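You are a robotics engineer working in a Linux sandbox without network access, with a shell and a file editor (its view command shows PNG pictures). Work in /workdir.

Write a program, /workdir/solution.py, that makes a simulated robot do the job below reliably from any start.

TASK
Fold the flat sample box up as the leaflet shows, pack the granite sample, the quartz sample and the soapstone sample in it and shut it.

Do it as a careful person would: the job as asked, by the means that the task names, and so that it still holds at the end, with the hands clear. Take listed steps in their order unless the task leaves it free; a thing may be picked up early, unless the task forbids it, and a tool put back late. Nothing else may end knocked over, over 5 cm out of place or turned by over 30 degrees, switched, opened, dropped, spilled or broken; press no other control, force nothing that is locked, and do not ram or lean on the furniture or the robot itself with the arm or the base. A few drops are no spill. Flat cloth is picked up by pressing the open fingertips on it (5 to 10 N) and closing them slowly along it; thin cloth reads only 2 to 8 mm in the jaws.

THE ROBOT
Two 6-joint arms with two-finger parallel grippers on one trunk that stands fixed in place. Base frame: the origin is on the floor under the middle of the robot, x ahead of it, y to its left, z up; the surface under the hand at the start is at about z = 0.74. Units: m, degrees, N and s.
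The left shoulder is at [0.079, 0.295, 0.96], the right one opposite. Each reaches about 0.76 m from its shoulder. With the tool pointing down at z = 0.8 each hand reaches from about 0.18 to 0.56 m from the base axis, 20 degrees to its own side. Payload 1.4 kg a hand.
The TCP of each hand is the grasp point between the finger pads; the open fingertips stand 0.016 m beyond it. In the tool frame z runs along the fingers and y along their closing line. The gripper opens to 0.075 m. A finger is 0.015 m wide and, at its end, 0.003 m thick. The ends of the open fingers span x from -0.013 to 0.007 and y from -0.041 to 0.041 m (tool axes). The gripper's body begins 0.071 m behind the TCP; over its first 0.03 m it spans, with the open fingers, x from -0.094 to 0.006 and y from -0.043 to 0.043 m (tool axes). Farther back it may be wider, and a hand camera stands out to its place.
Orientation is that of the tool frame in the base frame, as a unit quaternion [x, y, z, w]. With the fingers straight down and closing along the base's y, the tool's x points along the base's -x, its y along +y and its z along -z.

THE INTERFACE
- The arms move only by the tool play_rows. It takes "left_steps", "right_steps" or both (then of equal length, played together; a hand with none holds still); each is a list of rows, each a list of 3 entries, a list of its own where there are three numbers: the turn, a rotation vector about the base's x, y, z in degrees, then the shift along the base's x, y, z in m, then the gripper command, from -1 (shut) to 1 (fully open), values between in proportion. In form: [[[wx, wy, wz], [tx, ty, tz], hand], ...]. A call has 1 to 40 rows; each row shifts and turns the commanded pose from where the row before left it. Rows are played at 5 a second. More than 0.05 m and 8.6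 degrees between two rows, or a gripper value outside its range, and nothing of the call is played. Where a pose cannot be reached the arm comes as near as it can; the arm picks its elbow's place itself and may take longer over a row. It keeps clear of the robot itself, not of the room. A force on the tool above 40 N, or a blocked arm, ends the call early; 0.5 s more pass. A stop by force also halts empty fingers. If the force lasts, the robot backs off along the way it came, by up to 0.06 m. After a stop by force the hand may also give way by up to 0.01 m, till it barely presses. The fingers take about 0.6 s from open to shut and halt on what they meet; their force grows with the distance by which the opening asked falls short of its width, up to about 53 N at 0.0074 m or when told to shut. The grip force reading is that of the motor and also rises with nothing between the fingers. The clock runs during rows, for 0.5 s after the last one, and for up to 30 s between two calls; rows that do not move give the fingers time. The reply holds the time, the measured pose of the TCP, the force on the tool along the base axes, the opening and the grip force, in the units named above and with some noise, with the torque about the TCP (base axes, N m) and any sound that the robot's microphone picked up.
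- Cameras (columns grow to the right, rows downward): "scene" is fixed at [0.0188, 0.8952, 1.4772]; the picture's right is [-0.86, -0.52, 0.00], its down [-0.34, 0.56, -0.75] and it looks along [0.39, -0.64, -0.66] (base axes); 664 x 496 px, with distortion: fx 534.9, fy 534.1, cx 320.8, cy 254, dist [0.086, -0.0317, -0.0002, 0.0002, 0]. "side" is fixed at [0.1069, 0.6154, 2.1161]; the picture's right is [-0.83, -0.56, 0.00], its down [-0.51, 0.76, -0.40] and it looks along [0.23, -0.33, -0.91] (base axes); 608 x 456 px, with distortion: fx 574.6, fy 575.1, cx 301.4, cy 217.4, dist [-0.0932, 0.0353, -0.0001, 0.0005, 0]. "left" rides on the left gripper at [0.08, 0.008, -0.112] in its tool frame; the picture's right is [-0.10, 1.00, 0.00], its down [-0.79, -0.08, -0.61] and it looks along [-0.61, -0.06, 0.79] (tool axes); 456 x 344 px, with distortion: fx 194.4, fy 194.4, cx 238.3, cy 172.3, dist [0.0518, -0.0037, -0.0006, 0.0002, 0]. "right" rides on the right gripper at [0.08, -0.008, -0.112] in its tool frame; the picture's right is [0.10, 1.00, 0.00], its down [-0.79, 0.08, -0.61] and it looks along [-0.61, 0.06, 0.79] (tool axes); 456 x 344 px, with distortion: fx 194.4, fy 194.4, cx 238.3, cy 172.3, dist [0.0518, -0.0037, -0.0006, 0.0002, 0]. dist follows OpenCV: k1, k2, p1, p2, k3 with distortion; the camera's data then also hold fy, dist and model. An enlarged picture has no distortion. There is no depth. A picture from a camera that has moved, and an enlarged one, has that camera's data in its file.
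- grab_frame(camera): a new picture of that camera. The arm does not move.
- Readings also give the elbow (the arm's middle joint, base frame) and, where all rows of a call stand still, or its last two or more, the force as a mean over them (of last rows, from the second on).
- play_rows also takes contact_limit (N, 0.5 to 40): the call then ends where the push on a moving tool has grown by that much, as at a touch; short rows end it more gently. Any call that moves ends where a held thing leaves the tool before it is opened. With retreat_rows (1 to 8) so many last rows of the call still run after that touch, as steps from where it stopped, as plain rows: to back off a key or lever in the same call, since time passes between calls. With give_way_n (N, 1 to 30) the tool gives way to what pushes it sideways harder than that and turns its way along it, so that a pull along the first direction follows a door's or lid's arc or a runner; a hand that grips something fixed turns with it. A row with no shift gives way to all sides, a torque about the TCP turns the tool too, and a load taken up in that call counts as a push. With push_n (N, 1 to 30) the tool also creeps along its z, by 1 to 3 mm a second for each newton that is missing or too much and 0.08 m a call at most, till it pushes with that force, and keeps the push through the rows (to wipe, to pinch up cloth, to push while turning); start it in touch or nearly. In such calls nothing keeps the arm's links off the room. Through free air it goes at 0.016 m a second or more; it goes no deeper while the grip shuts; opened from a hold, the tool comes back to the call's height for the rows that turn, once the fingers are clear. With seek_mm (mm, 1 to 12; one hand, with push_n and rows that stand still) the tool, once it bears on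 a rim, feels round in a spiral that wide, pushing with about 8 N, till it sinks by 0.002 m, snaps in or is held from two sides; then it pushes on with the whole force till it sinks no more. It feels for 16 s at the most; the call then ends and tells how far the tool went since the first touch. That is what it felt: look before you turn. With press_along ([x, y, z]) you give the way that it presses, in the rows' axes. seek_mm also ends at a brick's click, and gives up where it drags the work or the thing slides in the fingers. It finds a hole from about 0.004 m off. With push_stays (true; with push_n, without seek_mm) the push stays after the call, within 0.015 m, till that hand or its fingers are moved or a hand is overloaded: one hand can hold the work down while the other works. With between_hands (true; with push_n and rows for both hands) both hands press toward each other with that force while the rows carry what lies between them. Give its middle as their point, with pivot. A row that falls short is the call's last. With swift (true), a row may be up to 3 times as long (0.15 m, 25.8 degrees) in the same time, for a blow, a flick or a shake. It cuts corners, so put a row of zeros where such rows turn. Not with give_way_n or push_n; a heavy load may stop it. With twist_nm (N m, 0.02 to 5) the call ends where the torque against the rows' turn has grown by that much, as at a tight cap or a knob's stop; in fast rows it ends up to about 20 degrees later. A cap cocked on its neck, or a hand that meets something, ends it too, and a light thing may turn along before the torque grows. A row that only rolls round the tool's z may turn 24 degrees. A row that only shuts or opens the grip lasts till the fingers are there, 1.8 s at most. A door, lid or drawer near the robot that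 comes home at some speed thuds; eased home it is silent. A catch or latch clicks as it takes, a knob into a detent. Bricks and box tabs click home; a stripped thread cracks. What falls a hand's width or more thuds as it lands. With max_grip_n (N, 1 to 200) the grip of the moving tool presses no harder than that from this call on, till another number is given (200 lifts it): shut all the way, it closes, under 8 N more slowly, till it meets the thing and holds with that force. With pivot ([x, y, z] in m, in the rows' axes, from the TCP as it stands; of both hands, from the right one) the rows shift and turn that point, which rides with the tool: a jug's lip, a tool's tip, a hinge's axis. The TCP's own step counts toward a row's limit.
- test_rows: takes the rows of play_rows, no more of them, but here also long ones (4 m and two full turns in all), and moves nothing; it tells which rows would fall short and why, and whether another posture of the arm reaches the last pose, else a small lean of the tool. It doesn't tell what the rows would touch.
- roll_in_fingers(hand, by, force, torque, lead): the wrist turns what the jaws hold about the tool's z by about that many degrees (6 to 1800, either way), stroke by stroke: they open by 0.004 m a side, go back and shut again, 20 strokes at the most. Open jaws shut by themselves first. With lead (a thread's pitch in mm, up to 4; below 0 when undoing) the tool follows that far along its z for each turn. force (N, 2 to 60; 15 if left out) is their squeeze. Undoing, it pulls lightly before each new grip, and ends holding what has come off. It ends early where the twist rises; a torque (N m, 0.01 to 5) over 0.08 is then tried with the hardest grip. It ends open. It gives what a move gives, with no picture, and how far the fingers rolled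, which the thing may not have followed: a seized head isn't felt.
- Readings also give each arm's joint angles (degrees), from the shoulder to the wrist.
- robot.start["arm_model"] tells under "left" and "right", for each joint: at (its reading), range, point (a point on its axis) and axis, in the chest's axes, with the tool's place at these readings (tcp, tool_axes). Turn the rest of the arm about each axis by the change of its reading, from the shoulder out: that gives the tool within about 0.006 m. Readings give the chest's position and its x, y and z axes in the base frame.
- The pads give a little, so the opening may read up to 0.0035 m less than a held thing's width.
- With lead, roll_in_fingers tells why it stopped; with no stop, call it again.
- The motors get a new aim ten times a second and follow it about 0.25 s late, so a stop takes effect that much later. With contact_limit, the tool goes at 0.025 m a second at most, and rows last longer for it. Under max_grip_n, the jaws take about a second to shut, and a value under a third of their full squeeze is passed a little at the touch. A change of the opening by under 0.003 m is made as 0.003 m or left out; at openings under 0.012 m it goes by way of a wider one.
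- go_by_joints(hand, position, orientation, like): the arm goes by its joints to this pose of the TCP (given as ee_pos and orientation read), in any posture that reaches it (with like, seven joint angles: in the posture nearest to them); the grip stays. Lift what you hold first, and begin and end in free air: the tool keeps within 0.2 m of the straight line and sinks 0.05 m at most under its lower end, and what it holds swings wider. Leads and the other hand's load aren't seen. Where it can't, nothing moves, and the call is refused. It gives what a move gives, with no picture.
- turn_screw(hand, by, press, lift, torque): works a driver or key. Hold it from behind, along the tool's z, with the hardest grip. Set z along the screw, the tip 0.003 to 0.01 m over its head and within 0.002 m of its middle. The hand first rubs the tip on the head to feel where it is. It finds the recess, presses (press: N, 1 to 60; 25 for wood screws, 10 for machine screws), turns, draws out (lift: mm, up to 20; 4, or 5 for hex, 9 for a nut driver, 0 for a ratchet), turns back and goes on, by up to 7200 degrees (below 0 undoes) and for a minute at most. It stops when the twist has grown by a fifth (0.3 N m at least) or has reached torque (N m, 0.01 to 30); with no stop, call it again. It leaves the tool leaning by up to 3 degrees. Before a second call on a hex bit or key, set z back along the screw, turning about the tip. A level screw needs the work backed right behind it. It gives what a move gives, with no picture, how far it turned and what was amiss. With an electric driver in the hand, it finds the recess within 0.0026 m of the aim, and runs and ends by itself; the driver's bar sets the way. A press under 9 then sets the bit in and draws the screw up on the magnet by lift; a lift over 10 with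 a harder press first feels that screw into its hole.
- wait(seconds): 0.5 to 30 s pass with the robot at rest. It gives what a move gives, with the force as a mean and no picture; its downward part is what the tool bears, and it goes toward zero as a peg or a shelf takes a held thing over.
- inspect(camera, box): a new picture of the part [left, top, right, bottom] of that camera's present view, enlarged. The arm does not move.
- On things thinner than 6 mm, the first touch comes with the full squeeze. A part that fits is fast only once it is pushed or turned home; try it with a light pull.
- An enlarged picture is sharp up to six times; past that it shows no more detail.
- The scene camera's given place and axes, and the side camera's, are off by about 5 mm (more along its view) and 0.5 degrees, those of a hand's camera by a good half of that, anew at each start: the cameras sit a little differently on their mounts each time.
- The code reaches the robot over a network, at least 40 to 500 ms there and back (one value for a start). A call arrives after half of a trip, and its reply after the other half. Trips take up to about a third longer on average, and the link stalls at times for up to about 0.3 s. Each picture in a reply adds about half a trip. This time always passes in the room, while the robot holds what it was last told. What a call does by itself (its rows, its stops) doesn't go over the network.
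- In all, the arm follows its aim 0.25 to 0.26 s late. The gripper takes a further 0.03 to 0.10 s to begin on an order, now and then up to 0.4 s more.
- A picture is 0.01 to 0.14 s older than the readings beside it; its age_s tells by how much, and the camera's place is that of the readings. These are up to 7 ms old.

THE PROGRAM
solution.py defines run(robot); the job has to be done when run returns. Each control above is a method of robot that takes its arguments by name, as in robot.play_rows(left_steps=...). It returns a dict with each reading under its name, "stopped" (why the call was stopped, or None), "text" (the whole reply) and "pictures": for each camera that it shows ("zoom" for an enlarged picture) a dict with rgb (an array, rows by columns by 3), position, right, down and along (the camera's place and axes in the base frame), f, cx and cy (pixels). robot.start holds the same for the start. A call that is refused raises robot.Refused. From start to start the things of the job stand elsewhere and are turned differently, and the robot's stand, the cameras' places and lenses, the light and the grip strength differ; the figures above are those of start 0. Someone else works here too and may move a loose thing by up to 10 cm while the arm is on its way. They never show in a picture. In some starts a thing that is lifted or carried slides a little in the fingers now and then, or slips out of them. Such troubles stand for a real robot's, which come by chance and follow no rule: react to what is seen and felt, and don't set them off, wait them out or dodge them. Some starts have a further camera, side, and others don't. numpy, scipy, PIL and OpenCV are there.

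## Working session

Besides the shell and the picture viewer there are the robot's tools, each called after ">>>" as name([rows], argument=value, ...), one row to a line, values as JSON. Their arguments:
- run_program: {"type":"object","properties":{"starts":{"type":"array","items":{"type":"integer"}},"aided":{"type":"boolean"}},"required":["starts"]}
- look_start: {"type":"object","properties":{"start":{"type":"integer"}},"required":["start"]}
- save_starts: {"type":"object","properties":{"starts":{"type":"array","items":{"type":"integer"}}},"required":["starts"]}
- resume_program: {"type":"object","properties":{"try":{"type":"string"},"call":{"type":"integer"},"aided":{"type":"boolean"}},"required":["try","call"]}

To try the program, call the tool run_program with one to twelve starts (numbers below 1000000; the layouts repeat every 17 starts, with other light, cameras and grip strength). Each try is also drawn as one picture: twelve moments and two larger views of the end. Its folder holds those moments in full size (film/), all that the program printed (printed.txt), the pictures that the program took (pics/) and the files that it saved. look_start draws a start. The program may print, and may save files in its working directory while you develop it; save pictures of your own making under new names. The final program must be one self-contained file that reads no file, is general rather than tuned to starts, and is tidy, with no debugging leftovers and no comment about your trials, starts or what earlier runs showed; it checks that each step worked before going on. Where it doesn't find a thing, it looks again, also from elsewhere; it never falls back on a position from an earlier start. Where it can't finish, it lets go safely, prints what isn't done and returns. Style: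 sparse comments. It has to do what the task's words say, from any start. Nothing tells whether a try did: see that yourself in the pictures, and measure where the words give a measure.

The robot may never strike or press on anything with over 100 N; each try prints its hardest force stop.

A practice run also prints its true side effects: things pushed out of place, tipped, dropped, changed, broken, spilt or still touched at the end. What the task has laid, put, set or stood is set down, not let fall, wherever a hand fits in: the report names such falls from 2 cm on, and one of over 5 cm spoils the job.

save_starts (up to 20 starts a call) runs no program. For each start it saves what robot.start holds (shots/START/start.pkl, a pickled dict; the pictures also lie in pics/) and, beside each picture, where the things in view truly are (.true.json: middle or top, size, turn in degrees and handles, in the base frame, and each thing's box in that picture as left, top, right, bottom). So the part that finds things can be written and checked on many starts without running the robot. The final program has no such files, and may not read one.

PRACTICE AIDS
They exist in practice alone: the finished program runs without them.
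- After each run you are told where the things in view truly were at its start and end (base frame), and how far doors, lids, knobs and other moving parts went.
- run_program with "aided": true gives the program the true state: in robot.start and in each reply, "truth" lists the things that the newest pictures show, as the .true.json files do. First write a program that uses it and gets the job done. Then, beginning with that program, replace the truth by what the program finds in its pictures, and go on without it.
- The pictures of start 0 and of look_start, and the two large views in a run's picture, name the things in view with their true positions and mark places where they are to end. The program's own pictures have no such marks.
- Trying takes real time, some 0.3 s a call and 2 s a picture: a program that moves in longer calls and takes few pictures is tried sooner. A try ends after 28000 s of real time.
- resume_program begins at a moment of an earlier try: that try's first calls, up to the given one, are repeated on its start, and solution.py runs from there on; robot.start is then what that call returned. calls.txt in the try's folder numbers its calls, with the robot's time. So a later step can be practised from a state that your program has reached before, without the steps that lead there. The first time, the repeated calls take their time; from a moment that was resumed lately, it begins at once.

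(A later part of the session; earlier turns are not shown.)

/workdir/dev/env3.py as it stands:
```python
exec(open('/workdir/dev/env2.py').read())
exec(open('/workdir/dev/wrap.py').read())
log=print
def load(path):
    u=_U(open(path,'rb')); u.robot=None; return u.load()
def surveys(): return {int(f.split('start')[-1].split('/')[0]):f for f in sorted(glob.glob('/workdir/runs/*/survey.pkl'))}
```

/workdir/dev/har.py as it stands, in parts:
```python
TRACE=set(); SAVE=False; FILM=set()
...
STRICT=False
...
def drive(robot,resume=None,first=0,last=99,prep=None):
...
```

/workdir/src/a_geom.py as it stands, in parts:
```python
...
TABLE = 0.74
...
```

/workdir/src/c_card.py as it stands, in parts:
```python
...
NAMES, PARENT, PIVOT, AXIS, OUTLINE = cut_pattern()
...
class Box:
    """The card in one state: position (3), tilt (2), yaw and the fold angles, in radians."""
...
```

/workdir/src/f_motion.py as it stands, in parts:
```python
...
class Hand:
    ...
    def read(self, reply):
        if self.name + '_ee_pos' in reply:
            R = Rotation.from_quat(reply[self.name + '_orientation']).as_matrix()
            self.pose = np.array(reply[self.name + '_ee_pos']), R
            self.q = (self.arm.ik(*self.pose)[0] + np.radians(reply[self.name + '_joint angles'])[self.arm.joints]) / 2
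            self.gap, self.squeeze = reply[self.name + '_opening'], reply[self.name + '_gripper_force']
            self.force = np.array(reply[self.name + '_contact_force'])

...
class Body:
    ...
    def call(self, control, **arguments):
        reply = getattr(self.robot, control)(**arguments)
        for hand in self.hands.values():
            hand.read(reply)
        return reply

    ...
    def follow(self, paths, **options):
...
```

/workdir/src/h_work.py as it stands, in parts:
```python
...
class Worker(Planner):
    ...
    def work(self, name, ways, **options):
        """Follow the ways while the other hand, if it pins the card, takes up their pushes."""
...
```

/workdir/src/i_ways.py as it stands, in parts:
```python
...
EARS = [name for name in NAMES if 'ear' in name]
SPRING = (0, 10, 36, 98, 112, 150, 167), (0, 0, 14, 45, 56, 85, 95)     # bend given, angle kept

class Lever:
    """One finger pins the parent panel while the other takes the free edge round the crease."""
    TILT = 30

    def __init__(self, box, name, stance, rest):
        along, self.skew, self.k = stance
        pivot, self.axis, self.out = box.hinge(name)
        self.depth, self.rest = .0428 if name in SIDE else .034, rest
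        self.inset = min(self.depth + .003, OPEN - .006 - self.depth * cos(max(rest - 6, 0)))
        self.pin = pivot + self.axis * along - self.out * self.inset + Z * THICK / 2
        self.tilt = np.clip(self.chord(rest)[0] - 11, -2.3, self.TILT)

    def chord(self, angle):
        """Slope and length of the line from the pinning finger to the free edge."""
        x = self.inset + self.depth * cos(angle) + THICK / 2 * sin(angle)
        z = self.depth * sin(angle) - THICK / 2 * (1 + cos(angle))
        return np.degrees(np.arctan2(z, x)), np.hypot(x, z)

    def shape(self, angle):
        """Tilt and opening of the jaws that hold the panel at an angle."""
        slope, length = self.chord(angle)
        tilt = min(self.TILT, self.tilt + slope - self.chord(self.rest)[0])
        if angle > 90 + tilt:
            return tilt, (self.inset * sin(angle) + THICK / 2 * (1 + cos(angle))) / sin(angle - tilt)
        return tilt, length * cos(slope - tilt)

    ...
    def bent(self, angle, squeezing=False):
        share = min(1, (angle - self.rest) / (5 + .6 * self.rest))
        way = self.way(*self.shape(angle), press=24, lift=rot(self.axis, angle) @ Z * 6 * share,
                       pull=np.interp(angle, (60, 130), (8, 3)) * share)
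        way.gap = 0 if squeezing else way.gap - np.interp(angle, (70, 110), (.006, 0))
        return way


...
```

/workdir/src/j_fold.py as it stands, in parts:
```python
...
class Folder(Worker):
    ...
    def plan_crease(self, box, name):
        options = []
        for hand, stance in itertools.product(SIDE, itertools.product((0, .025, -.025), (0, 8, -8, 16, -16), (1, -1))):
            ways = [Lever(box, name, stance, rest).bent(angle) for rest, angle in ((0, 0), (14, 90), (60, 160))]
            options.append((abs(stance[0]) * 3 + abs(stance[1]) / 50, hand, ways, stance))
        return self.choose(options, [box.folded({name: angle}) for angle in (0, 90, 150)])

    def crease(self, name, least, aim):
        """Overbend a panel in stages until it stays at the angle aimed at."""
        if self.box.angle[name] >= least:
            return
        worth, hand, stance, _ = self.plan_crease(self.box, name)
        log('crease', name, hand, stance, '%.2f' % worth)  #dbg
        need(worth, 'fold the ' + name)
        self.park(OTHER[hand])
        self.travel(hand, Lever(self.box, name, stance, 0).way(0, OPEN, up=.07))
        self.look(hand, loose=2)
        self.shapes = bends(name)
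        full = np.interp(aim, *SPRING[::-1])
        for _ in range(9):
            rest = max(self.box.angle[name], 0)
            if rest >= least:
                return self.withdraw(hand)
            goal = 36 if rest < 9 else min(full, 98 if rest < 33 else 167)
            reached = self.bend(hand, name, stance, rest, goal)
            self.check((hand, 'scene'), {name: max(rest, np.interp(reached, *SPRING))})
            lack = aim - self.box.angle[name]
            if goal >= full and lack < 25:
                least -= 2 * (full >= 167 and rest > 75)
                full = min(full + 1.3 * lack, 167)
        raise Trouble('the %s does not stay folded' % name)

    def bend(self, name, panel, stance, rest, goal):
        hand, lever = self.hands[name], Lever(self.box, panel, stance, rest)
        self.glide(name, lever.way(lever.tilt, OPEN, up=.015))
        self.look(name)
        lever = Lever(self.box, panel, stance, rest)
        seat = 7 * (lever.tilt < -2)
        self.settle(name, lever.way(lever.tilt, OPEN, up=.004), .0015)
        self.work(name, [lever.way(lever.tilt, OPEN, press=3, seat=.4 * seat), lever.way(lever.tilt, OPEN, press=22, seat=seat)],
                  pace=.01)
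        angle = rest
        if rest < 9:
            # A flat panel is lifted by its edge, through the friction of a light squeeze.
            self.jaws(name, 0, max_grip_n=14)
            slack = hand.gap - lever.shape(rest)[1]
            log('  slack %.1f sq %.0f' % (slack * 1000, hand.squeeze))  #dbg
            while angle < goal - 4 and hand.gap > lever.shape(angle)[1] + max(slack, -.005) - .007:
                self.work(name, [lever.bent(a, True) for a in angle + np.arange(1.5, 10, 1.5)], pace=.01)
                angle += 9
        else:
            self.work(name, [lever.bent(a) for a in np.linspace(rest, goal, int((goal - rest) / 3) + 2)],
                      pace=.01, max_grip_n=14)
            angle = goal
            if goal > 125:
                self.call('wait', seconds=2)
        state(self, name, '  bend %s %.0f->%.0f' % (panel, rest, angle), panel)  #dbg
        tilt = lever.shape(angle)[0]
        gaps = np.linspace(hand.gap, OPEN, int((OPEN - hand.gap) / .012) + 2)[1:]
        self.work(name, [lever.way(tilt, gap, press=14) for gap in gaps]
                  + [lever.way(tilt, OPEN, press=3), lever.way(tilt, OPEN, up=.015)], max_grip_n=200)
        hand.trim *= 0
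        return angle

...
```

```bash
cd /workdir && cat dev/har.py dev/wrap.py mk.sh lg; cat solution.py | tail -40
```

```text
TRACE=set(); SAVE=False; FILM=set()
def truebox(B): return B.robot.T.get('flat sample box')
def trace(B,h,i,miss,extra):
    if sys._getframe(2).f_code.co_name in TRACE:
        H=B.hands[h]; R=B.box.R; a=B.robot.angles()
        log('    ~',i,'miss',fmt(miss@R*1000),'gap %.1f sq %.0f'%(H.gap*1000,H.squeeze),'x',fmt(extra@R),short({n:a[n] for n in a if n in('front','top','inner','back','lid','flap')}))
def state(B,h,tag,*names):
    r=B.robot; H=B.hands[h]; box=B.box; a=r.angles()
    if any(w in tag for w in FILM): B.picture('scene',box.rim())
    log(tag,'#%d'%r.n,'tip',fmt((B.here(h).tip-box.p)@box.R*1000,0),'gap %.1f sq %.0f'%(H.gap*1000,H.squeeze),'F',fmt(H.force@box.R,0),' '.join('%.0f'%a[n] for n in names if n in a))
def log_stone(B,n,s):
    t=B.robot.T.get(n+' sample')
    if s is None or t is None: return log('  stone',n,s and '%.2f'%s.score,t and t['centre'])
    log('  stone',n,'%.2f'%s.score,'err',fmt((s.p-t['centre'])[:2]@rot(Z,s.yaw)[:2,:2]*1000,0),'%.0f'%wrap(s.yaw-t['yaw'],180),'true',fmt((np.array(t['centre'])-B.box.p)@B.box.R*1000,0),t.get('tilt'))
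def log_stones(B,found):
    for n in TINTS: log_stone(B,n,B.stones.get(n))
def on_trouble(B,t):
    log('   at #%d'%B.robot.n,short(B.robot.angles()))
    if STRICT: raise SystemExit
STRICT=False
_update=World.update
def update(W,views,shapes=()):
    r=CUR.robot; before=(W.x.copy(),W.cov.copy()); ok=_update(W,views,shapes); t=truebox(CUR); box=W.box; a=r.angles(); share=W.share; sc=getattr(W,'scores',None)
    if SAVE and (shapes or not ok): dump((W.arms,before,[slim(v) for v in views],shapes,a,t),'look_%d.pkl'%r.n)
    off={n:box.angle[n]-a[n] for n in a if abs(box.angle[n]-a[n])>4.5}
    err=t and np.r_[(box.p-t['centre'])[:2]*1000,wrap(box.yaw-t['yaw'])]
    if shapes or off or not ok or share<.42 or (t and norm(err)>7):
        log('  look #%d'%r.n,''.join(v.name[:2] for v in views),'%.2f'%share,fmt(err,0) if t else '',' '.join('%.0f/%.0f'%(box.angle[n],a.get(n,-99)) for n in (shapes[0] if shapes else ())),('sc %.0f %.0f %s'%(sc[0],sc[1],fmt(list(sc[2].values()),0)) if shapes else ''),('OFF '+short(off)) if off else '')
    return ok
def slim(v):
    import copy; v=copy.copy(v); v.light=v.warmth=None; return v
World.update=update
_hinit=Hand.__init__
def drive(robot,resume=None,first=0,last=99,prep=None):
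    global CUR
    t0=time.time(); robot=Proxy(robot)
    CUR=B=restore(robot,*resume) if resume else Job(robot)
    if prep: prep(B)
    try:
        for i,(what,*step) in list(enumerate(B.steps()))[first:last+1]:
            B.attempt(*step); checkpoint(B,'%d %s (%.0fs)'%(i,what,time.time()-t0))
        print('DONE')
    except Trouble as t: log('GAVE UP',t); print('GAVE UP',t)
    except SystemExit: print('STRICT')
    except Exception: log(traceback.format_exc()); print('CRASH')
    t=truebox(B); log('end',short(robot.angles()))


# ================================================================ development harness
import pickle, glob, sys, io, traceback, time
np.set_printoptions(precision=4,suppress=True,linewidth=200)
LOG=open('log.txt','w')
def log(*a): print(*a,file=LOG,flush=True)
def fmt(v,n=1): return '['+' '.join('%.*f'%(n,x) for x in np.ravel(v))+']'
TRUE_NAME={'flap':'lid flap','front':'front wall','top':'wall top','inner':'inner wall','back':'back wall','left':'left side','right':'right side','left wing':'left lid wing','right wing':'right lid wing'}
class Proxy:
    def __init__(s,robot):
        s.r=robot; s.start=robot.start; s.Refused=robot.Refused; s.n=0; s.T={}; s.fresh={}; s.clock=0; s.note(robot.start)
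    def note(s,r):
        if 'truth' in r:
            s.fresh={t['name'].replace('flat sample box ',''):t for t in r['truth']}; s.T.update(s.fresh)
        s.clock=r.get('clock',getattr(s,'clock',0))
    def __getattr__(s,name):
        if name.startswith('_'): raise AttributeError(name)
        def f(**k):
            s.n+=1; r=getattr(s.r,name)(**k); s.note(r)
            odd={a:b for a,b in r.items() if a not in s.start and a not in('truth','pictures') and not any(w in a for w in('stops so far','stopped','allow a turn','taken','times;','mean force','mean_force'))}
            if r.get('stopped') or odd: log('   #%d'%s.n,name,'STOP' if r.get('stopped') else '',str(r.get('stopped') or '')[:160],str(odd)[:260])
            for line in r.get('text','').split('\n'):
                if any(w in line.lower() for w in ('click','sound','heard','thud','crack','snap')): log('   #%d'%s.n,'SOUND',line[:200])
            return r
        return f
    def angles(s): return {n:s.T[TRUE_NAME.get(n,n)]['now'] for n in NAMES[1:] if 'now' in s.T.get(TRUE_NAME.get(n,n),{})}
def short(d): return ' '.join('%s=%.0f'%(''.join(w[0] for w in n.split()) if ' ' in n else n,a) for n,a in d.items() if abs(a)>.9)
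class _P(pickle.Pickler):
    def persistent_id(s,o):
        if isinstance(o,Proxy): return 'robot'
        if isinstance(o,type) and globals().get(o.__name__) is o and o.__name__ not in('Rotation','cKDTree'): return o.__name__
    def reducer_override(s,o):
        c=type(o)
        if not isinstance(o,(type,Proxy)) and globals().get(c.__name__) is c and hasattr(o,'__dict__') and c.__name__ not in('Rotation','cKDTree'):
            import copyreg; return copyreg._reconstructor,(c,object,None),o.__dict__
        return NotImplemented
class _U(pickle.Unpickler):
    def persistent_load(s,i): return s.robot if i=='robot' else globals()[i]
def checkpoint(B,tag):
    r=B.robot; _P(open('ck_%d.pkl'%r.n,'wb')).dump((B,r.n,r.T,list(r.start))); log('== checkpoint',tag,'call',r.n,'t',r.clock,'|',short(r.angles()))
def restore(robot,run,n):
    u=_U(open(glob.glob('/workdir/runs/%s*/ck_%d.pkl'%(run,n))[0],'rb')); u.robot=robot
    B,robot.n,T,keys=u.load(); robot.T={**T,**robot.T}; robot.start={**dict.fromkeys(keys),**robot.start}; return B
def dump(o,name): _P(open(name,'wb')).dump(o)
#!/bin/bash
cd /workdir; (for f in src/*.py; do cat $f; echo; echo; done; cat dev/wrap.py dev/har.py -) > solution.py; python3 -m py_compile solution.py
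#!/bin/bash
# lg [run prefix glob] [width]
for d in $(ls -d /workdir/runs/${1:-$(ls /workdir/runs | tail -1 | cut -c1-3)}*); do echo "#### $(basename $d)"; sed 's/np.float64//g; s/; the commanded pose is now the measured one//; s/ (the readings are from after the stop)//; s/ {.stopped in row.*//' $d/log.txt | grep -v "play_rows   {'stops so far" | cut -c1-${2:-170}; done
    for n in TINTS: log_stone(B,n,B.stones.get(n))
def on_trouble(B,t):
    log('   at #%d'%B.robot.n,short(B.robot.angles()))
    if STRICT: raise SystemExit
STRICT=False
_update=World.update
def update(W,views,shapes=()):
    r=CUR.robot; before=(W.x.copy(),W.cov.copy()); ok=_update(W,views,shapes); t=truebox(CUR); box=W.box; a=r.angles(); share=W.share; sc=getattr(W,'scores',None)
    if SAVE and (shapes or not ok): dump((W.arms,before,[slim(v) for v in views],shapes,a,t),'look_%d.pkl'%r.n)
    off={n:box.angle[n]-a[n] for n in a if abs(box.angle[n]-a[n])>4.5}
    err=t and np.r_[(box.p-t['centre'])[:2]*1000,wrap(box.yaw-t['yaw'])]
    if shapes or off or not ok or share<.42 or (t and norm(err)>7):
        log('  look #%d'%r.n,''.join(v.name[:2] for v in views),'%.2f'%share,fmt(err,0) if t else '',' '.join('%.0f/%.0f'%(box.angle[n],a.get(n,-99)) for n in (shapes[0] if shapes else ())),('sc %.0f %.0f %s'%(sc[0],sc[1],fmt(list(sc[2].values()),0)) if shapes else ''),('OFF '+short(off)) if off else '')
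    return ok
def slim(v):
    import copy; v=copy.copy(v); v.light=v.warmth=None; return v
World.update=update
_hinit=Hand.__init__
def drive(robot,resume=None,first=0,last=99,prep=None):
    global CUR
    t0=time.time(); robot=Proxy(robot)
    CUR=B=restore(robot,*resume) if resume else Job(robot)
    if prep: prep(B)
    try:
        for i,(what,*step) in list(enumerate(B.steps()))[first:last+1]:
            B.attempt(*step); checkpoint(B,'%d %s (%.0fs)'%(i,what,time.time()-t0))
        print('DONE')
    except Trouble as t: log('GAVE UP',t); print('GAVE UP',t)
    except SystemExit: print('STRICT')
    except Exception: log(traceback.format_exc()); print('CRASH')
    t=truebox(B); log('end',short(robot.angles()))
def run(robot):
    global CUR
    robot=Proxy(robot); CUR=B=restore(robot,'059',21); h='left'; n='left'; st=(0,0,1); H=B.hands[h]
    B.travel(h,Lever(B.box,n,st,0).way(0,OPEN,up=.07)); B.look(h,loose=2); B.shapes=bends(n); B.bend(h,n,st,0,36); B.check((h,'scene'),{n:14}); checkpoint(B,'one')
    rest=B.box.angle[n]; V=Lever(B.box,n,st,rest); B.settle(h,V.way(V.tilt,OPEN,up=.004),.0015); B.work(h,[V.way(V.tilt,OPEN,press=3),V.way(V.tilt,OPEN,press=22)],pace=.01); box=B.box
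    for i,a in enumerate(np.arange(rest,100,6)):
        B.work(h,[V.bent(a),V.bent(a+3)],pace=.01,max_grip_n=14); w=B.here(h); t=truebox(B)
        log('%.0f'%(a+3),'true %.0f'%robot.angles()[n],'gap %.1f/%.1f/%.1f sq %.0f'%(H.gap*1000,V.shape(a+3)[1]*1000,H.asked*1000,H.squeeze),'tilt %.1f/%.1f'%(np.degrees(np.arcsin(w.R[:,1]@Z)),V.shape(a+3)[0]),*[fmt((w.p+w.R@fingertip(s,H.gap)-box.p)@box.R*1000) for s in(1,-1)],'box',fmt((np.array(t['centre'])-box.p)@box.R*1000),t['tilt'],'F',fmt(H.force@box.R,0))
        if i%3==2: B.picture(h)
```

```bash
cd /workdir && cat dev/crease.py; ./lg 061 220; ./lg 060 200
```

```text
class Lever:
    """One finger pins the parent panel, the other takes the free edge round the crease."""
    TILT=30
    def __init__(s,box,name,stance,rest):
        s.along,s.skew,s.k=stance; s.L=DEPTH[name]; s.rest=rest
        piv,s.ax,s.out=box.hinge(name); s.a=min(s.L+.003,OPEN-.006-s.L*cos(max(rest-6,0)))
        s.pin=piv+s.ax*s.along-s.out*s.a+Z*THICK/2; s.tilt0=np.clip(s.chord(rest)[0]-11,-2.3,s.TILT)
    def chord(s,th):
        e=np.array([s.a+s.L*cos(th)+.0015*sin(th),s.L*sin(th)-.0015*cos(th)-.0015]); return np.degrees(np.arctan2(e[1],e[0])),norm(e)
    def shape(s,th):
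        slope,length=s.chord(th); tilt=min(s.TILT,s.tilt0+slope-s.chord(s.rest)[0])
        if th>90+tilt: return tilt,(s.a*sin(th)+.0015*(1+cos(th)))/sin(th-tilt)
        return tilt,length*cos(slope-tilt)
    def way(s,tilt,gap,up=0,N=0,T=0*Z,ask=None,seat=0,P=0):
        R=rot(s.ax,tilt)@rot(s.out,s.skew)@frame(-Z,s.k*s.out); x=.007*np.sign(-R[2,0])*min(1,abs(s.skew)/3)
        inner,outer=fingertip(-s.k,gap,x),fingertip(s.k,gap,x)
        return Way(R,s.pin+Z*up,at=inner+[0,-s.k*.003*np.clip(tilt/5,0,1),0],gap=gap if ask is None else ask,pushes=[(inner,-Z*N-T),(outer,T-Z*seat-s.out*P)])
    def bent(s,th,ask=None):
        tilt,gap=s.shape(th); share=min(1,(th-s.rest)/(5+.6*s.rest))
        return s.way(tilt,gap,0,24,rot(s.ax,th)@Z*6*share,gap-.002*(th<120) if ask is None else ask,P=np.interp(th,(60,130),(8,3))*share)
def crease_plan(B,name):
    box=B.world.box; bs=[box.folded({name:a}) for a in(0,80,150)]; O=[]
    for h,s in itertools.product(SIDE,itertools.product((0,.025,-.025),(0,8,-8,16,-16),(1,-1))):
        O.append((abs(s[1])/50+abs(s[0])*3,h,[Lever(box,name,s,0).bent(0),Lever(box,name,s,14).bent(80),Lever(box,name,s,70).bent(160)],s))
    h,_,s=best(B,O,bs); return h,s
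SPRING=((0,10,27,45,78,105,148,170),(0,0,9,20,42,58,83,96))
def crease(B,name,want,squeeze=15):
    W=B.world; robot=B.robot; h,s=crease_plan(B,name); H=B.hands[h]; B.travel(h,Lever(W.box,name,s,0).way(-2.3,OPEN,.06)); W.disturb(); look0(B,[h])
    for attempt in range(9):
        rest=max(W.box.angle[name],0)
        if rest>want-3: break
        V=Lever(W.box,name,s,rest); B.glide(h,V.way(V.tilt0,OPEN,.015)); W.disturb(.003,1); look0(B,[h]); V=Lever(W.box,name,s,rest); t0=V.tilt0; seat=(t0<-2)*1.
        B.settle(h,V.way(t0,OPEN,.004),.0015); B.follow({h:[V.way(t0,OPEN,0,3,seat=3*seat),V.way(t0,OPEN,0,16,seat=8*seat)]},pace=.01); th=rest; seen=[]
        if rest<12:
            B.jaws(h,0,max_grip_n=squeeze); slack=H.gap-V.shape(rest)[1]; seen=[(H.gap,H.squeeze)]
            while th<35 and slack>-.012:
                ok=B.follow({h:[V.bent(t,0) for t in th+np.arange(1.5,10,1.5)]},pace=.01); seen.append((H.gap,H.squeeze))
                if not ok or H.gap<V.shape(th+9)[1]+slack-.007: th+=4; break
                th+=9
        else:
            goal=min(np.interp(want,*SPRING[::-1]),80 if rest<33 else 180 if V.a>V.L else 125); n=int((goal-rest)/3)+2
            ok=B.follow({h:[V.bent(t) for t in np.linspace(rest,goal,n)]},pace=.01); th=goal; seen=[(H.gap,H.squeeze),(V.shape(th)[1],0)]
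            if ok and goal>125: B.call('wait',seconds=2)
        state(B,h,'%s rest %.0f to %.0f %s'%(name,rest,th,' '.join('%.1f/%.0f'%(g*1000,q) for g,q in seen)))
        tilt=V.shape(th)[0]; B.follow({h:[V.way(tilt,g,0,14) for g in np.linspace(H.gap,OPEN,int((OPEN-H.gap)/.012)+2)[1:]]+[V.way(tilt,OPEN,0,3),V.way(tilt,OPEN,.015)]},max_grip_n=200); H.trim*=0
        W.disturb(.003,1); W.expect(name,max(rest,np.interp(th,*SPRING)),4); look0(B,[h,'scene'],'true %.0f'%robot.angles()[name])
    rise(B,h); state(B,h,'end'); checkpoint(B,name)
#### 061_start0
  slack -0.7 sq 10
  bend left 0->36 #33 tip [-102 8 16] gap 64.2 sq 12 F [-7 -1 24] 37
  look #36 lesc 0.77 [-1 -1 -1] 12/14 sc 81 81 [12] 
== checkpoint one call 36 t 50.6 | left=14
15 true 16 gap 65.0/68.1/62.1 sq 13 tilt -0.1/-0.4 [-137.9 5.4 4.4] [-72.9 5.9 4.6] box [-1.4 1.2 1.0] 0 F [-3 2 23]
21 true 22 gap 64.5/67.5/61.5 sq 13 tilt 3.3/3.3 [-136.6 4.4 8.0] [-72.2 4.8 4.3] box [-1.4 1.2 1.0] 0 F [-7 1 23]
27 true 29 gap 63.7/66.7/60.7 sq 12 tilt 7.3/7.0 [-135.3 4.8 12.6] [-72.1 5.3 4.5] box [-1.4 1.2 1.0] 0 F [-7 3 23]
33 true 35 gap 62.7/65.8/59.8 sq 14 tilt 10.9/10.8 [-133.6 5.8 16.8] [-72.0 6.3 5.0] box [-1.4 1.2 1.0] 0 F [-7 3 21]
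39 true 41 gap 60.8/64.7/58.7 sq 11 tilt 14.8/14.6 [-131.6 5.6 20.3] [-72.8 6.1 4.8] box [-1.4 1.2 1.0] 0 F [-8 -0 23]
45 true 46 gap 59.5/63.4/57.4 sq 10 tilt 18.4/18.4 [-129.2 6.2 24.1] [-72.7 6.7 5.3] box [-1.4 1.2 1.0] 0 F [-7 -1 25]
51 true 52 gap 57.5/62.0/56.0 sq 5 tilt 22.5/22.2 [-126.8 6.0 27.6] [-73.7 6.6 5.6] box [-1.4 1.2 1.0] 0 F [-7 2 24]
57 true 58 gap 55.4/60.4/54.4 sq 4 tilt 26.5/26.1 [-124.0 5.3 30.5] [-74.4 5.7 5.7] box [-1.4 1.2 1.0] 0 F [-8 -1 22]
63 true 65 gap 53.0/58.7/52.7 sq 4 tilt 30.7/30.0 [-120.5 5.7 33.2] [-75.0 6.2 6.1] box [-0.4 1.4 1.0] 0 F [-7 -1 23]
69 true 63 gap 51.7/56.2/50.2 sq 8 tilt 30.9/30.0 [-120.5 5.9 32.9] [-76.1 6.4 6.3] box [0.6 1.5 1.0] 0 F [-6 0 23]
75 true 61 gap 50.2/53.3/48.1 sq 8 tilt 31.1/30.0 [-119.8 5.4 32.1] [-76.8 5.8 6.2] box [2.7 0.9 1.0] 0 F [-7 -1 23]
81 true 58 gap 47.1/50.0/45.7 sq 8 tilt 31.5/30.0 [-118.2 5.6 31.0] [-78.1 6.1 6.4] box [5.7 1.5 1.0] 0 F [-9 0 23]
87 true 58 gap 47.1/46.5/43.1 sq 8 tilt 31.5/30.0 [-118.3 5.4 31.0] [-78.1 6.0 6.4] box [5.7 1.5 1.0] 0 F [-8 -1 24]
93 true 58 gap 46.8/42.6/40.2 sq 9 tilt 32.1/30.0 [-117.7 5.7 31.2] [-78.0 6.2 6.3] box [5.7 1.5 1.0] 0 F [-8 -0 25]
99 true 58 gap 45.8/38.6/37.0 sq 10 tilt 32.8/30.0 [-117.5 5.7 31.2] [-79.0 6.2 6.4] box [6.8 0.7 1.0] 0 F [-9 -1 25]
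#### 060_start0
crease left left (0, 0, 1) 1.00
  slack -0.2 sq 11
  bend left 0->36 #33 tip [-101 5 16] gap 64.7 sq 12 F [-8 -2 24] 37
  look #36 lesc 0.75 [-2 -0 -1] 13/14 sc 79 80 [16] 
  bend left 13->98 #43 tip [-98 4 18] gap 43.7 sq 9 F [-10 -1 24] 56
  look #46 lesc 0.64 [-1 -0 -0] 29/31 sc 77 76 [32] 
  bend left 29->98 #52 tip [-95 7 18] gap 46.0 sq 9 F [-8 -2 26] 70
  look #55 lesc 0.64 [-2 -1 -0] 34/37 sc 78 79 [32] 
  bend left 34->147 #62 tip [-93 6 17] gap 37.2 sq 15 F [-10 -2 25] 57
  look #65 lesc 0.55 [-2 1 -1] 37/38 sc 65 66 [36] 
  bend left 37->147 #74 tip [-93 3 17] gap 37.7 sq 8 F [-9 -1 25] 59
  look #77 lesc 0.55 [-1 3 -1] 40/39 sc 70 70 [40] 
  bend left 40->147 #86 tip [-95 3 21] gap 47.1 sq 8 F [-9 1 25] 74
  look #89 lesc 0.59 [-2 3 -1] 43/42 sc 87 87 [40] 
  bend left 43->147 #96 tip [-94 4 20] gap 46.3 sq 9 F [-8 0 26] 77
  look #99 lesc 0.65 [-1 1 -1] 43/44 sc 70 81 [44] 
  bend left 43->147 #106 tip [-77 5 12] gap 20.5 sq 0 F [-6 2 25] 129
  look #109 lesc 0.62 [-2 1 -0] 78/72 sc 52 59 [76] OFF left=6
crease right left (0, 0, -1) 1.00
  look #112 le 0.44 [-1 1 -0]   OFF left=6
  look #114 le 0.57 [-1 -0 -0]   OFF left=6
   #119 play_rows STOP stopped in row 8 (left hand): the force on the tool passed its limit at 40 N {}
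TROUBLE the left hand met too much resistance
   at #119 left=72
end left=72
```

```bash
cd /workdir && cat src/d_vision.py src/e_world.py
```

```text
# ---------------------------------------------------------------- pictures

class View:
    """An undistorted picture with its pinhole camera."""

    def __init__(self, picture):
        self.f, self.centre = picture['f'], np.array([picture['cx'], picture['cy']])
        self.p = np.array(picture['position'], float)
        self.R = Rotation.from_matrix(np.c_[picture['right'], picture['down'], picture['along']]).as_matrix()
        rgb = np.ascontiguousarray(picture['rgb'][..., :3])
        self.size = np.array(rgb.shape[1::-1])
        self.blind = np.zeros(rgb.shape[:2], np.uint8)
        if picture.get('dist') is not None:
            K = np.array([[self.f, 0, self.centre[0]], [0, self.f, self.centre[1]], [0, 0, 1]])
            lens = K.copy()
            lens[1, 1] = picture.get('fy', self.f)
            maps = cv2.initUndistortRectifyMap(lens, np.array(picture['dist']), None, K, tuple(self.size), cv2.CV_32FC1)
            rgb = cv2.remap(rgb, *maps, cv2.INTER_CUBIC, borderMode=cv2.BORDER_REPLICATE)
            self.blind = cv2.remap(self.blind, *maps, cv2.INTER_NEAREST, borderValue=1)
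        self.rgb = rgb
        soft = cv2.GaussianBlur(rgb.astype(np.float32), (0, 0), .6)
        self.light = np.log(soft.mean(2) + 25)
        self.warmth = (soft[..., 0] - soft[..., 2]) / (soft.sum(2) + 120)
        self.table = np.zeros(3)

    def colours(self, blur):
        """Brightness, redness and greenness, relative to the table's."""
        tone = np.log(cv2.GaussianBlur(self.rgb.astype(np.float32), (0, 0), blur) + 25)
        return (tone @ np.array([[1 / 3, 1, -.5], [1 / 3, 0, 1], [1 / 3, -1, -.5]]) - self.table).astype(np.float32)

    def cardness(self):
        return np.clip((self.colours(1)[..., 1] - .17) / .05, -1, 1) * (self.blind == 0)

    def stoneness(self):
        colours = self.colours(.8)
        return np.clip(np.minimum((.28 - colours[..., 1]) / .1, (off_table(colours) - .9) / .6), 0, 1)

    def read(self, image, P):
        """An image's values at points in space; zero where they are not in view."""
        values = self.sample(image, self.project(P))
        return (values.T * self.sees(P).T).T

    def project(self, P):
        Q = (P - self.p) @ self.R
        return Q[..., :2] / np.maximum(Q[..., 2:], .01) * self.f + self.centre

    def rays(self, uv):
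        return unit(np.c_[(uv - self.centre) / self.f, np.ones(len(uv))]) @ self.R.T

    def sample(self, image, uv):
        count = uv.size // 2
        flat = np.resize(uv.astype(np.float32), (count // 1000 + 1, 1000, 2))
        values = cv2.remap(image, flat, None, cv2.INTER_LINEAR, borderMode=cv2.BORDER_REPLICATE)
        return values.reshape(-1, *image.shape[2:])[:count].reshape(uv.shape[:-1] + image.shape[2:])

    def sees(self, P):
        uv = self.project(P)
        ok = ((P - self.p) @ self.R[:, 2] > .03) & (uv > 3).all(-1) & (uv < self.size - 4).all(-1)
        i = np.clip(uv, 0, self.size - 1).astype(int)
        return ok & (self.blind[i[..., 1], i[..., 0]] == 0)

    def cover(self, blocks, pad):
        for block in blocks:
            depth = (block - self.p) @ self.R[:, 2]
            if depth.max() > .02:
                hull = cv2.convexHull(np.clip(self.project(block), -9000, 9000).astype(np.int32))
                cv2.fillConvexPoly(self.blind, hull, 1)
                cv2.polylines(self.blind, [hull], True, 1, int(2 * pad * self.f / max(depth.mean(), .1)) + 1)

    def across(self, P, along, outward):
        """Picture normals of edges, and how a shift of their points shows along those."""
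        uv = self.project(P)
        t = unit(self.project(P + along * 1e-4) - uv + 1e-9)
        n = np.c_[t[:, 1], -t[:, 0]]
        Q = (P - self.p) @ self.R
        gain = np.c_[n, -(n * Q[:, :2]).sum(1) / Q[:, 2]] @ self.R.T * (self.f / Q[:, 2:])
        flip = np.where((gain * outward).sum(1) < 0, -1, 1)[:, None]
        return uv, n * flip, gain * flip


def off_table(colours):
    """Below 1 for the table's colour, in light or shade."""
    light, red, green = np.moveaxis(colours, -1, 0)
    return np.sqrt((red / .05) ** 2 + (green / .022) ** 2 + (np.maximum(np.maximum(light - .07, -.8 - light), 0) / .08) ** 2)


def peaks(response, offsets, reach):
    """Best peak of each row near offset zero: its place and strength."""
    j = (response[:, 1:-1] * np.exp(-.5 * (offsets[1:-1] / reach[:, None]) ** 2)).argmax(1) + 1
    i = np.arange(len(j))
    a, b, c = response[i, j - 1], response[i, j], response[i, j + 1]
    fine = np.clip((a - c) / np.minimum(a - 2 * b + c, -1e-6), -1, 1) / 2
    return offsets[j] + fine * (offsets[1] - offsets[0]), b


def finger_outline(hand, opening):
    """Silhouette of the gripper as its own camera sees it: points, directions, outward normals."""
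    g, k = opening * 500, -SIDE[hand]
    lines = [((-.45, -k * 22, -71.5), (-.45, -k * 6, -71.5), (0, 0, 1))]
    for s in (1, -1):
        lines += [((-14.75, s * g, 4), (-37.1, s * g, -30), (-1, 0, 1)),
                  ((7, s * (g + 1.44), 12), (7, s * (g + 4.86), -6), (0, s, 0)),
                  ((7, s * (g + 7.77), -18), (7, s * (g + 17.84), -42), (0, s, 0)),
                  ((4.25, s * (g + 1.2), 16), (4.25, s * (g + 1.8), 16), (0, 0, 1))]
    a, b, n = np.repeat(np.array(lines), 5, 0).transpose(1, 0, 2)
    return (a + (b - a) * np.tile(np.linspace(0, 1, 5), len(lines))[:, None]) / 1000, unit(b - a), n


# ---------------------------------------------------------------- estimation

class World:
    """Kalman estimate of the arms' and cameras' errors together with the state of the box."""
    SLOT = {'left': 0, 'right': 15, 'scene': 30, 'side': 36}
    BOX = 42
    JITTER = np.r_[[.0008] * 3, np.radians([.2] * 3)]

    def __init__(self, arms, postures):
        self.arms = arms
        self.x = np.zeros(self.BOX + 5 + len(NAMES))
        arm = np.r_[np.radians([.7, 1, 1.3, 3, 1.8, 1.8]), [.006] * 3, [.0035] * 3, np.radians([.3] * 3)]
        fixed = np.r_[[.007] * 3, np.radians([.5] * 3)]
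        root = np.diag(np.r_[arm, arm, fixed, fixed, np.full(5 + len(NAMES), 1e-4)])
        for hand, q in postures.items():
            k = self.SLOT[hand]
            p, _, P, A = arms[hand].chain(q)
            root[k + 6:k + 9, k:k + 6] = -np.cross(A, p - P).T * arm[:6]
        self.cov = root @ root.T
        self.x[self.BOX + 2] = TABLE

    @property
    def box(self):
        return Box(self.x[self.BOX:])

    def loosen(self, index, sigma, value=None):
        i = self.BOX + index
        if value is not None:
            self.x[i] = value
            self.cov[i, :] = self.cov[:, i] = 0
        self.cov[i, i] += sigma ** 2

    def disturb(self, shift=.006, yaw=3.):
        for i, sigma in ((0, shift), (1, shift), (5, np.radians(yaw))):
            self.loosen(i, sigma)

    def expect(self, name, deg, sigma):
        self.loosen(5 + PANEL[name], np.radians(sigma), np.radians(deg))

    def put(self, p, yaw, shift=.01, turn=3.):
        for i, (value, sigma) in enumerate(zip([p[0], p[1], TABLE, 0, 0, np.radians(yaw)],
                                               [shift, shift, 1e-4, 1e-4, 1e-4, np.radians(turn)])):
            self.loosen(i, sigma, value)

    def tool(self, hand, q, x=None):
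        """True pose of the tool, from joint angles that already allow for sag and play."""
        e = (self.x if x is None else x)[self.SLOT[hand]:]
        p, R = self.arms[hand].fk(q + e[:6])
        return p + e[6:9], R

    def joints(self, hand, p, R):
        e = self.x[self.SLOT[hand]:]
        q, margin = self.arms[hand].ik(p - e[6:9], R)
        return q - e[:6], min(margin, self.arms[hand].margin(q - e[:6]))

    def camera(self, view, x):
        e = x[self.SLOT[view.name]:]
        p, R = view.mount
        if view.name not in SIDE:
            return p + e[:3], rexp(e[3:6]) @ R
        tp, tR = self.tool(view.name, view.postures[view.name][0], x)
        return tp + tR @ (p + e[9:12]), tR @ rexp(e[12:15]) @ R

    def aim(self, view):
        """Give the view its estimated camera pose and mask the arms out."""
        view.p, view.R = self.camera(view, self.x)
        for hand, (q, opening) in view.postures.items():
            p, R = self.tool(hand, q)
            own = hand == view.name
            view.cover([b @ R.T + p for b in hand_blocks(opening)[:7 if own else 9]], .003 if own else .008)
            if not own:
                view.cover(self.arms[hand].link_blocks(q), .012)
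        return view

    def sensitivity(self, view):
        G = np.zeros((6, len(self.x)))
        p, R = self.camera(view, self.x)
        k = self.SLOT[view.name]
        for i in range(k, k + (15 if view.name in SIDE else 6)):
            x = self.x.copy()
            x[i] += 1e-5
            p1, R1 = self.camera(view, x)
            G[:, i] = np.r_[p1 - p, rlog(R1 @ R.T)] / 1e-5
        return G

    def fit_mount(self, view, opening):
        """Find the hand camera on its mount from the outline of the fingers in a mean picture."""
        P, along, out = finger_outline(view.name, opening)
        k = slice(self.SLOT[view.name] + 9, self.SLOT[view.name] + 15)
        prior, e = np.linalg.inv(self.cov[k, k]), self.x[k].copy()
        for reach in (14, 10, 6, 3, 2):
            view.p, view.R = view.mount[0] + e[:3], rexp(e[3:]) @ view.mount[1]
            uv, n, gain = view.across(P, along, out)
            s = np.arange(-reach - 1, reach + 1.1, .5)
            f = np.exp(view.sample(view.light, uv[:, None] + s[:, None] * n[:, None]))
            off, strength = peaks(f[:, 4:] - f[:, :-4], s[2:-2], np.full(len(P), 2. * reach))
            J, d = -np.c_[gain, np.cross(P - view.p, gain)], np.zeros(6)
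            for scale in (reach, reach / 2, reach / 3, reach / 3):
                w = (strength > 12) / (1 + ((off - J @ d) / scale) ** 2) ** 2 / 4
                info = J.T @ (J * w[:, None])
                d = np.linalg.solve(info + prior, J.T @ (w * off) - prior @ (e - self.x[k]))
            e += d
        if w.mean() > .1:
            self.x[k], self.cov[k, k] = e, np.linalg.inv(info + prior)

    def fit(self, views, stages=(2.5, 1.6, .9, .45, .2, .05)):
        """Pull the estimate onto the card's edges in the views; tells the share of edges found."""
        n = len(self.x)
        cov = np.zeros((n + 6 * len(views),) * 2)
        cov[:n, :n] = self.cov
        cov[n:, n:] = np.diag(np.concatenate([self.JITTER ** 2 * (1 if v.name in SIDE else .01) for v in views]))
        start = np.r_[self.x, np.zeros(6 * len(views))]
        prior, y = np.linalg.inv(cov), start.copy()
        gains = [self.sensitivity(v) for v in views]
        for stage in stages:
            box, rows = Box(y[self.BOX:n]), []
            for k, (view, G) in enumerate(zip(views, gains)):
                jitter = slice(n + 6 * k, n + 6 * k + 6)
                p, R = self.camera(view, y)
                view.p, view.R = p + y[jitter][:3], rexp(y[jitter][3:]) @ R
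                edges = Edges(view, box)
                J = np.zeros((len(edges.P), len(y)))
                J[:, :n], J[:, jitter] = edges.by_camera @ G, edges.by_camera
                J[:, self.BOX:n] = edges.by_box
                reach = stage * np.sqrt(((J @ cov) * J).sum(1)) + 2.5 * edges.sigma
                rows.append((J, reach, edges.sigma, *edges.search(reach)))
            J, reach, sigma, off, found = (np.concatenate(c) for c in zip(*rows))
            d = np.zeros(len(y))
            for share in (.8, .5, .3, .2, .2):
                w = found / (1 + ((off - J @ d) / np.maximum(share * reach, 1.5 * sigma)) ** 2) ** 2
                info = J.T @ (J * (w / (4 * sigma ** 2))[:, None])
                d = np.linalg.solve(info + prior, J.T @ (w * off / (4 * sigma ** 2)) - prior @ (y - start))
            y += d
        self.x, self.cov = y[:n], np.linalg.inv(info + prior)[:n, :n]
        self.cov = (self.cov + self.cov.T) / 2
        return (w > .4).sum() / max(len(w), 1)

    def trial(self, views, shapes, pose=None):
        """What a fit would give, begun from a pose and from the best of the shapes: share, state and covariance."""
        trials, shape = [], {}
        for _ in range(2):
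            other = copy.copy(self)
            other.x, other.cov = self.x.copy(), self.cov.copy()
            if pose:
                other.put(*pose)
            for name, deg in shape.items():
                other.expect(name, deg, 5)
            trials.append((other.fit(views), other.x, other.cov))
            if shape or not shapes:
                break
            scores = rate_shapes(views, other.box, [{name: other.box.angle[name] for name in shapes[0]}] + shapes)
            self.scores = scores[0], scores[1:].max(), shapes[scores[1:].argmax()]  #dbg
            if scores.max() < scores[0] + 7:
                break
            shape = shapes[scores.argmax() - 1]
        for view in views:
            view.p, view.R = self.camera(view, self.x)
        return trials[-1]

    def near(self, views, p, yaw):
        steps = np.arange(-.03, .031, .005)
        return find_card(views, self.box, p + grid(steps, steps, [0]), yaw + np.arange(-9, 10, 3))

    def accept(self, views, trial):
        """Take a fit over if the views bear it out."""
        self.share = trial[0]  #dbg
        if trial[0] > .3:
            self.x, self.cov = trial[1:]
            for view in views:
                view.p, view.R = self.camera(view, self.x)
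        return trial[0] > .3

    def update(self, views, shapes=()):
        best = self.trial(views, shapes)
        if best[0] < .47:
            other = self.trial(views, shapes, self.near(views, self.box.p, self.box.yaw))
            best = other if other[0] > best[0] + .07 else best
        return self.accept(views, best)


class Edges:
    """The pieces of the card's rim that a view should show."""

    def __init__(self, view, box):
        R = box.Rs[RIM_PANEL]
        P, out = box.rim(), np.einsum('nij,nj->ni', R, RIM_NORMAL)
        ray = unit(P - view.p)
        face = R[:, :, 2] * -np.sign((R[:, :, 2] * ray).sum(1))[:, None]
        P = P + face * THICK / 2
        along = np.cross(out, face)
        ok = view.sees(P) & ((RIM_HINGE == 0) | (abs(box.state[5 + RIM_HINGE]) > .5)) & (abs((along * ray).sum(1)) < .95)
        ok[ok] = box.depth(view.p, unit(P[ok] - view.p)) > norm(P[ok] - view.p) - .004
        self.view, self.index = view, np.flatnonzero(ok)
        self.P, out, face, along = P[ok], out[ok], face[ok], along[ok]
        self.uv, self.n, gain = view.across(self.P, along, out)
        self.half = view.project(self.P + along * RIM_HALF[ok, None]) - self.uv
        self.cut = np.maximum(-(gain * face).sum(1) * THICK, 0) * (RIM_HINGE[ok] == 0)
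        scale = norm(gain)
        self.free = np.isinf(box.depth(view.p, view.rays(self.uv + self.n * (self.cut + .0035 * scale)[:, None])))
        self.sigma = np.hypot(.35, scale * np.where(RIM_HINGE[ok] == 0, .0005, .001))
        self.by_camera = -np.c_[gain, np.cross(self.P - view.p, gain)]
        turns = (np.cross(self.P[:, None] - box.pivots, gain[:, None]) * box.axes).sum(2) * CARRIED_BY[RIM_PANEL[ok]]
        self.by_box = np.c_[gain, np.cross(self.P - box.p, gain), turns[:, 1:]]

    def response(self, span):
        s = np.arange(-span - 1.5, span + 1.6, .5)
        uv = (self.uv[:, None, None] + s[:, None, None] * self.n[:, None, None]
              + np.linspace(-1, 1, 4)[:, None] * self.half[:, None, None])
        warmth, light = (self.view.sample(image, uv).mean(2) for image in (self.view.warmth, self.view.light))
        clear = self.view.sample(self.view.blind, uv[:, 3:-3, 0]) == 0
        dw, dl = warmth[:, :-6] - warmth[:, 6:], light[:, :-6] - light[:, 6:]
        inner = np.where(self.cut[:, None] > 1, dl, abs(dl)) / .12
        return s[3:-3], np.where(self.free[:, None], dw / .04, inner) * clear

    def search(self, reach):
        if not len(reach):
            return reach, reach
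        offsets, response = self.response(np.ceil(min(reach.max(), 80)))
        off, strength = peaks(response * (abs(offsets) < reach[:, None] + 1), offsets, reach)
        return off, (strength > 1) * 1.




def rate_shapes(views, box, shapes):
    """How well each set of fold angles explains the edges and the card's colour in the views."""
    moving = CARRIED_BY[:, [PANEL[name] for name in shapes[0]]].any(1)
    boxes, scores = [box.folded(shape) for shape in shapes], np.zeros(len(shapes))
    P = np.vstack([b.faces()[moving[FACE_PANEL]] for b in boxes])
    P = P[np.unique(np.round(P / .008), axis=0, return_index=True)[1]]
    for view in views:
        card, rays = view.read(view.cardness(), P), unit(P - view.p)
        for i, b in enumerate(boxes):
            edges = Edges(view, b)
            found = edges.search(2.5 * edges.sigma)[1][moving[RIM_PANEL[edges.index]]]
            scores[i] += (found - .4).sum() + .5 * (card * np.isfinite(b.depth(view.p, rays))).sum() * moving[RIM_PANEL].sum() / len(P)
    return scores
```

```bash
cd /workdir && python3 - <<'EOF'
import re
p='src/i_ways.py'; s=open(p).read()
s=s.replace("""    TILT = 30
""","""    TILT = 35
""")
s=s.replace("""        self.tilt = np.clip(self.chord(rest)[0] - 11, -2.3, self.TILT)
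""","""        self.tilt = max(self.chord(rest)[0] - 21, -2.3)

    def reach(self):
        \"\"\"The farthest bend. The hand turns with the edge, which slides on the pad only once it stands steep to it.\"\"\"
        angle = next((a for a in range(60, 120) if self.shape(a)[0] >= self.TILT), 120)
        return 167 if angle - self.TILT >= 61 else angle
""")
s=s.replace("press=24, lift=rot","press=22, lift=rot").replace("(60, 130), (8, 3)","(60, 130), (7, 3)")
s=s.replace("SPRING = (0, 10, 36, 98, 112, 150, 167), (0, 0, 14, 45, 56, 85, 95)","SPRING = (0, 10, 36, 72, 100, 150, 167), (0, 0, 14, 36, 52, 85, 95)")
open(p,'w').write(s)
p='src/j_fold.py'; s=open(p).read()
s=s.replace("for rest, angle in ((0, 0), (14, 90), (60, 160))]","for rest, angle in ((0, 0), (14, 72), (60, 160))]")
s=s.replace("for angle in (0, 90, 150)])","for angle in (0, 72, 150)])")
s=s.replace("goal = 36 if rest < 9 else min(full, 98 if rest < 33 else 167)","goal = 36 if rest < 9 else min(full, Lever(self.box, name, stance, rest).reach())")
s=s.replace("seat = 7 * (lever.tilt < -2)","seat = 7 * (rest < 9)")
s=s.replace("press=22, seat=seat","press=20, seat=seat")
s=s.replace("""                self.work(name, [lever.bent(a, True) for a in angle + np.arange(1.5, 10, 1.5)], pace=.01)
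                angle += 9
""","""                if not self.follow({name: [lever.bent(a, True) for a in angle + np.arange(1.5, 10, 1.5)]}, pace=.01):
                    break
                angle += 9
""")
s=s.replace("""            self.work(name, [lever.bent(a) for a in np.linspace(rest, goal, int((goal - rest) / 3) + 2)],
                      pace=.01, max_grip_n=14)
            angle = goal
            if goal > 125:
                self.call('wait', seconds=2)
""","""            ways = [lever.bent(a) for a in np.linspace(rest, goal, int((goal - rest) / 3) + 2)]
            if self.follow({name: ways}, pace=.01, max_grip_n=14):
                angle = goal
                self.call('wait', seconds=2 if goal > 125 else .5)
""")
open(p,'w').write(s)
EOF
cat dev/off.py; cat > /tmp/t.py <<'EOF'
exec(open('/workdir/dev/off.py').read())
b=Box(np.r_[.4,.2,TABLE,np.zeros(len(NAMES)+2)])
for n in('left','left wing'):
  for rest in (10,14,20,25,30,33,36,40,45,55,72):
    V=Lever(b,n,(0,0,1),rest); print(n,rest,'%.1f %.1f'%(V.inset*1000,V.tilt),V.reach(),[ '%.0f/%.0f'%(V.shape(a)[0],V.shape(a)[1]*1000) for a in(72,90,110,130,150,167)])
EOF
OMP_NUM_THREADS=1 python3 /tmp/t.py
```

```text
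exec(open('/workdir/dev/env3.py').read())
def trace(*a): pass
def state(*a): pass
class Fake:
    def __init__(s,i): s.start=start(i); s.Refused=Exception
class NoRoom:
    def distance(s,P,tall=False): return np.full(P.shape[:-1],1.)
def mk(x,y,yaw,ang={}):
    s=np.zeros(5+len(NAMES)); s[:3]=x,y,TABLE; s[5]=np.radians(yaw); return Box(s).folded(ang)
WALLS={'left':84,'right':84}; EARED={**WALLS,**{n:88 for n in EARS}}
TRAY={n:90 for n in NAMES if 'ear' in n or n in('left','right','front','top','inner')}
READY={**TRAY,'left wing':92,'right wing':92,'flap':55}
def rateall(B,x,y,yaw):
    m=lambda a: mk(x,y,yaw,a); r=[B.plan_crease(m({}),n)[0] for n in SIDE]
    r+=[B.plan_ears(m(WALLS),EARS)[0],B.plan_front(m(EARED))[0]]
    r+=[B.plan_crease(m(TRAY),n)[0] for n in('left wing','right wing')]+[B.plan_crease(m({**READY,'flap':0}),'flap')[0]]
    r+=[B.plan_swing(m(READY))[0],B.plan_sweep(m(READY))[0]]
    b=m({**READY,'back':90,'lid':70}); r+=[B.rate('left',[horn_way(b,42),horn_way(b,-5)],[b,m(TRAY)])]
    return np.array(r)
def log_stones(*a): pass
def log_stone(*a): pass
def job_of(i):
    B0,V,T=load('/tmp/sv%d.pkl'%i); B=Job(Fake(i)); B.world=B0.world; B.room=B0.room; B.hands=B0.hands; return B,V,T
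left 10 26.3 -2.3 69 ['35/56', '35/46', '35/33', '35/21', '35/15', '35/8']
left 14 26.6 -2.3 73 ['35/56', '35/47', '35/33', '35/21', '35/15', '35/8']
left 20 27.5 -2.3 79 ['31/56', '35/47', '35/34', '35/22', '35/15', '35/8']
left 25 28.5 -2.3 85 ['27/56', '35/48', '35/35', '35/22', '35/16', '35/9']
left 30 29.9 -2.3 90 ['23/56', '35/49', '35/36', '35/24', '35/17', '35/9']
left 33 30.9 -2.3 94 ['21/56', '33/50', '35/37', '35/24', '35/17', '35/9']
left 36 31.9 -2.3 167 ['19/57', '30/50', '35/38', '35/25', '35/18', '35/10']
left 40 33.5 -0.7 167 ['18/58', '29/51', '35/39', '35/26', '35/19', '35/10']
left 45 35.7 1.4 167 ['17/59', '27/52', '35/41', '35/28', '35/20', '35/11']
left 55 40.9 5.1 167 ['14/63', '23/55', '34/45', '35/32', '35/23', '35/12']
left 72 45.8 11.7 167 ['12/67', '20/59', '29/48', '35/36', '35/25', '35/14']
left wing 10 35.1 -2.3 87 ['28/56', '35/49', '35/38', '35/28', '35/20', '35/11']
left wing 14 35.3 -2.3 91 ['26/56', '35/49', '35/38', '35/28', '35/20', '35/11']
left wing 20 36.0 -2.3 167 ['23/56', '31/49', '35/39', '35/28', '35/20', '35/11']
left wing 25 36.9 -2.3 167 ['20/56', '28/49', '35/40', '35/29', '35/21', '35/11']
left wing 30 37.0 -2.3 167 ['18/56', '26/49', '35/40', '35/29', '35/21', '35/11']
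left wing 33 37.0 -2.3 167 ['16/55', '25/49', '33/39', '35/29', '35/21', '35/11']
left wing 36 37.0 -2.3 167 ['15/55', '23/48', '32/39', '35/29', '35/21', '35/11']
left wing 40 37.0 -2.3 167 ['13/54', '21/48', '30/39', '35/29', '35/21', '35/11']
left wing 45 37.0 -1.9 167 ['11/54', '19/47', '28/38', '35/29', '35/21', '35/11']
left wing 55 37.0 2.8 167 ['11/54', '19/47', '28/38', '35/29', '35/21', '35/11']
left wing 72 37.0 10.8 167 ['11/54', '19/47', '28/38', '35/29', '35/21', '35/11']
```

```bash
cd /workdir && ./mk.sh <<'EOF'
SAVE=True; STRICT=True; TRACE={'roll_front'}
def run(robot): drive(robot,('059',21),1)
EOF
```

```text
(no output)
```

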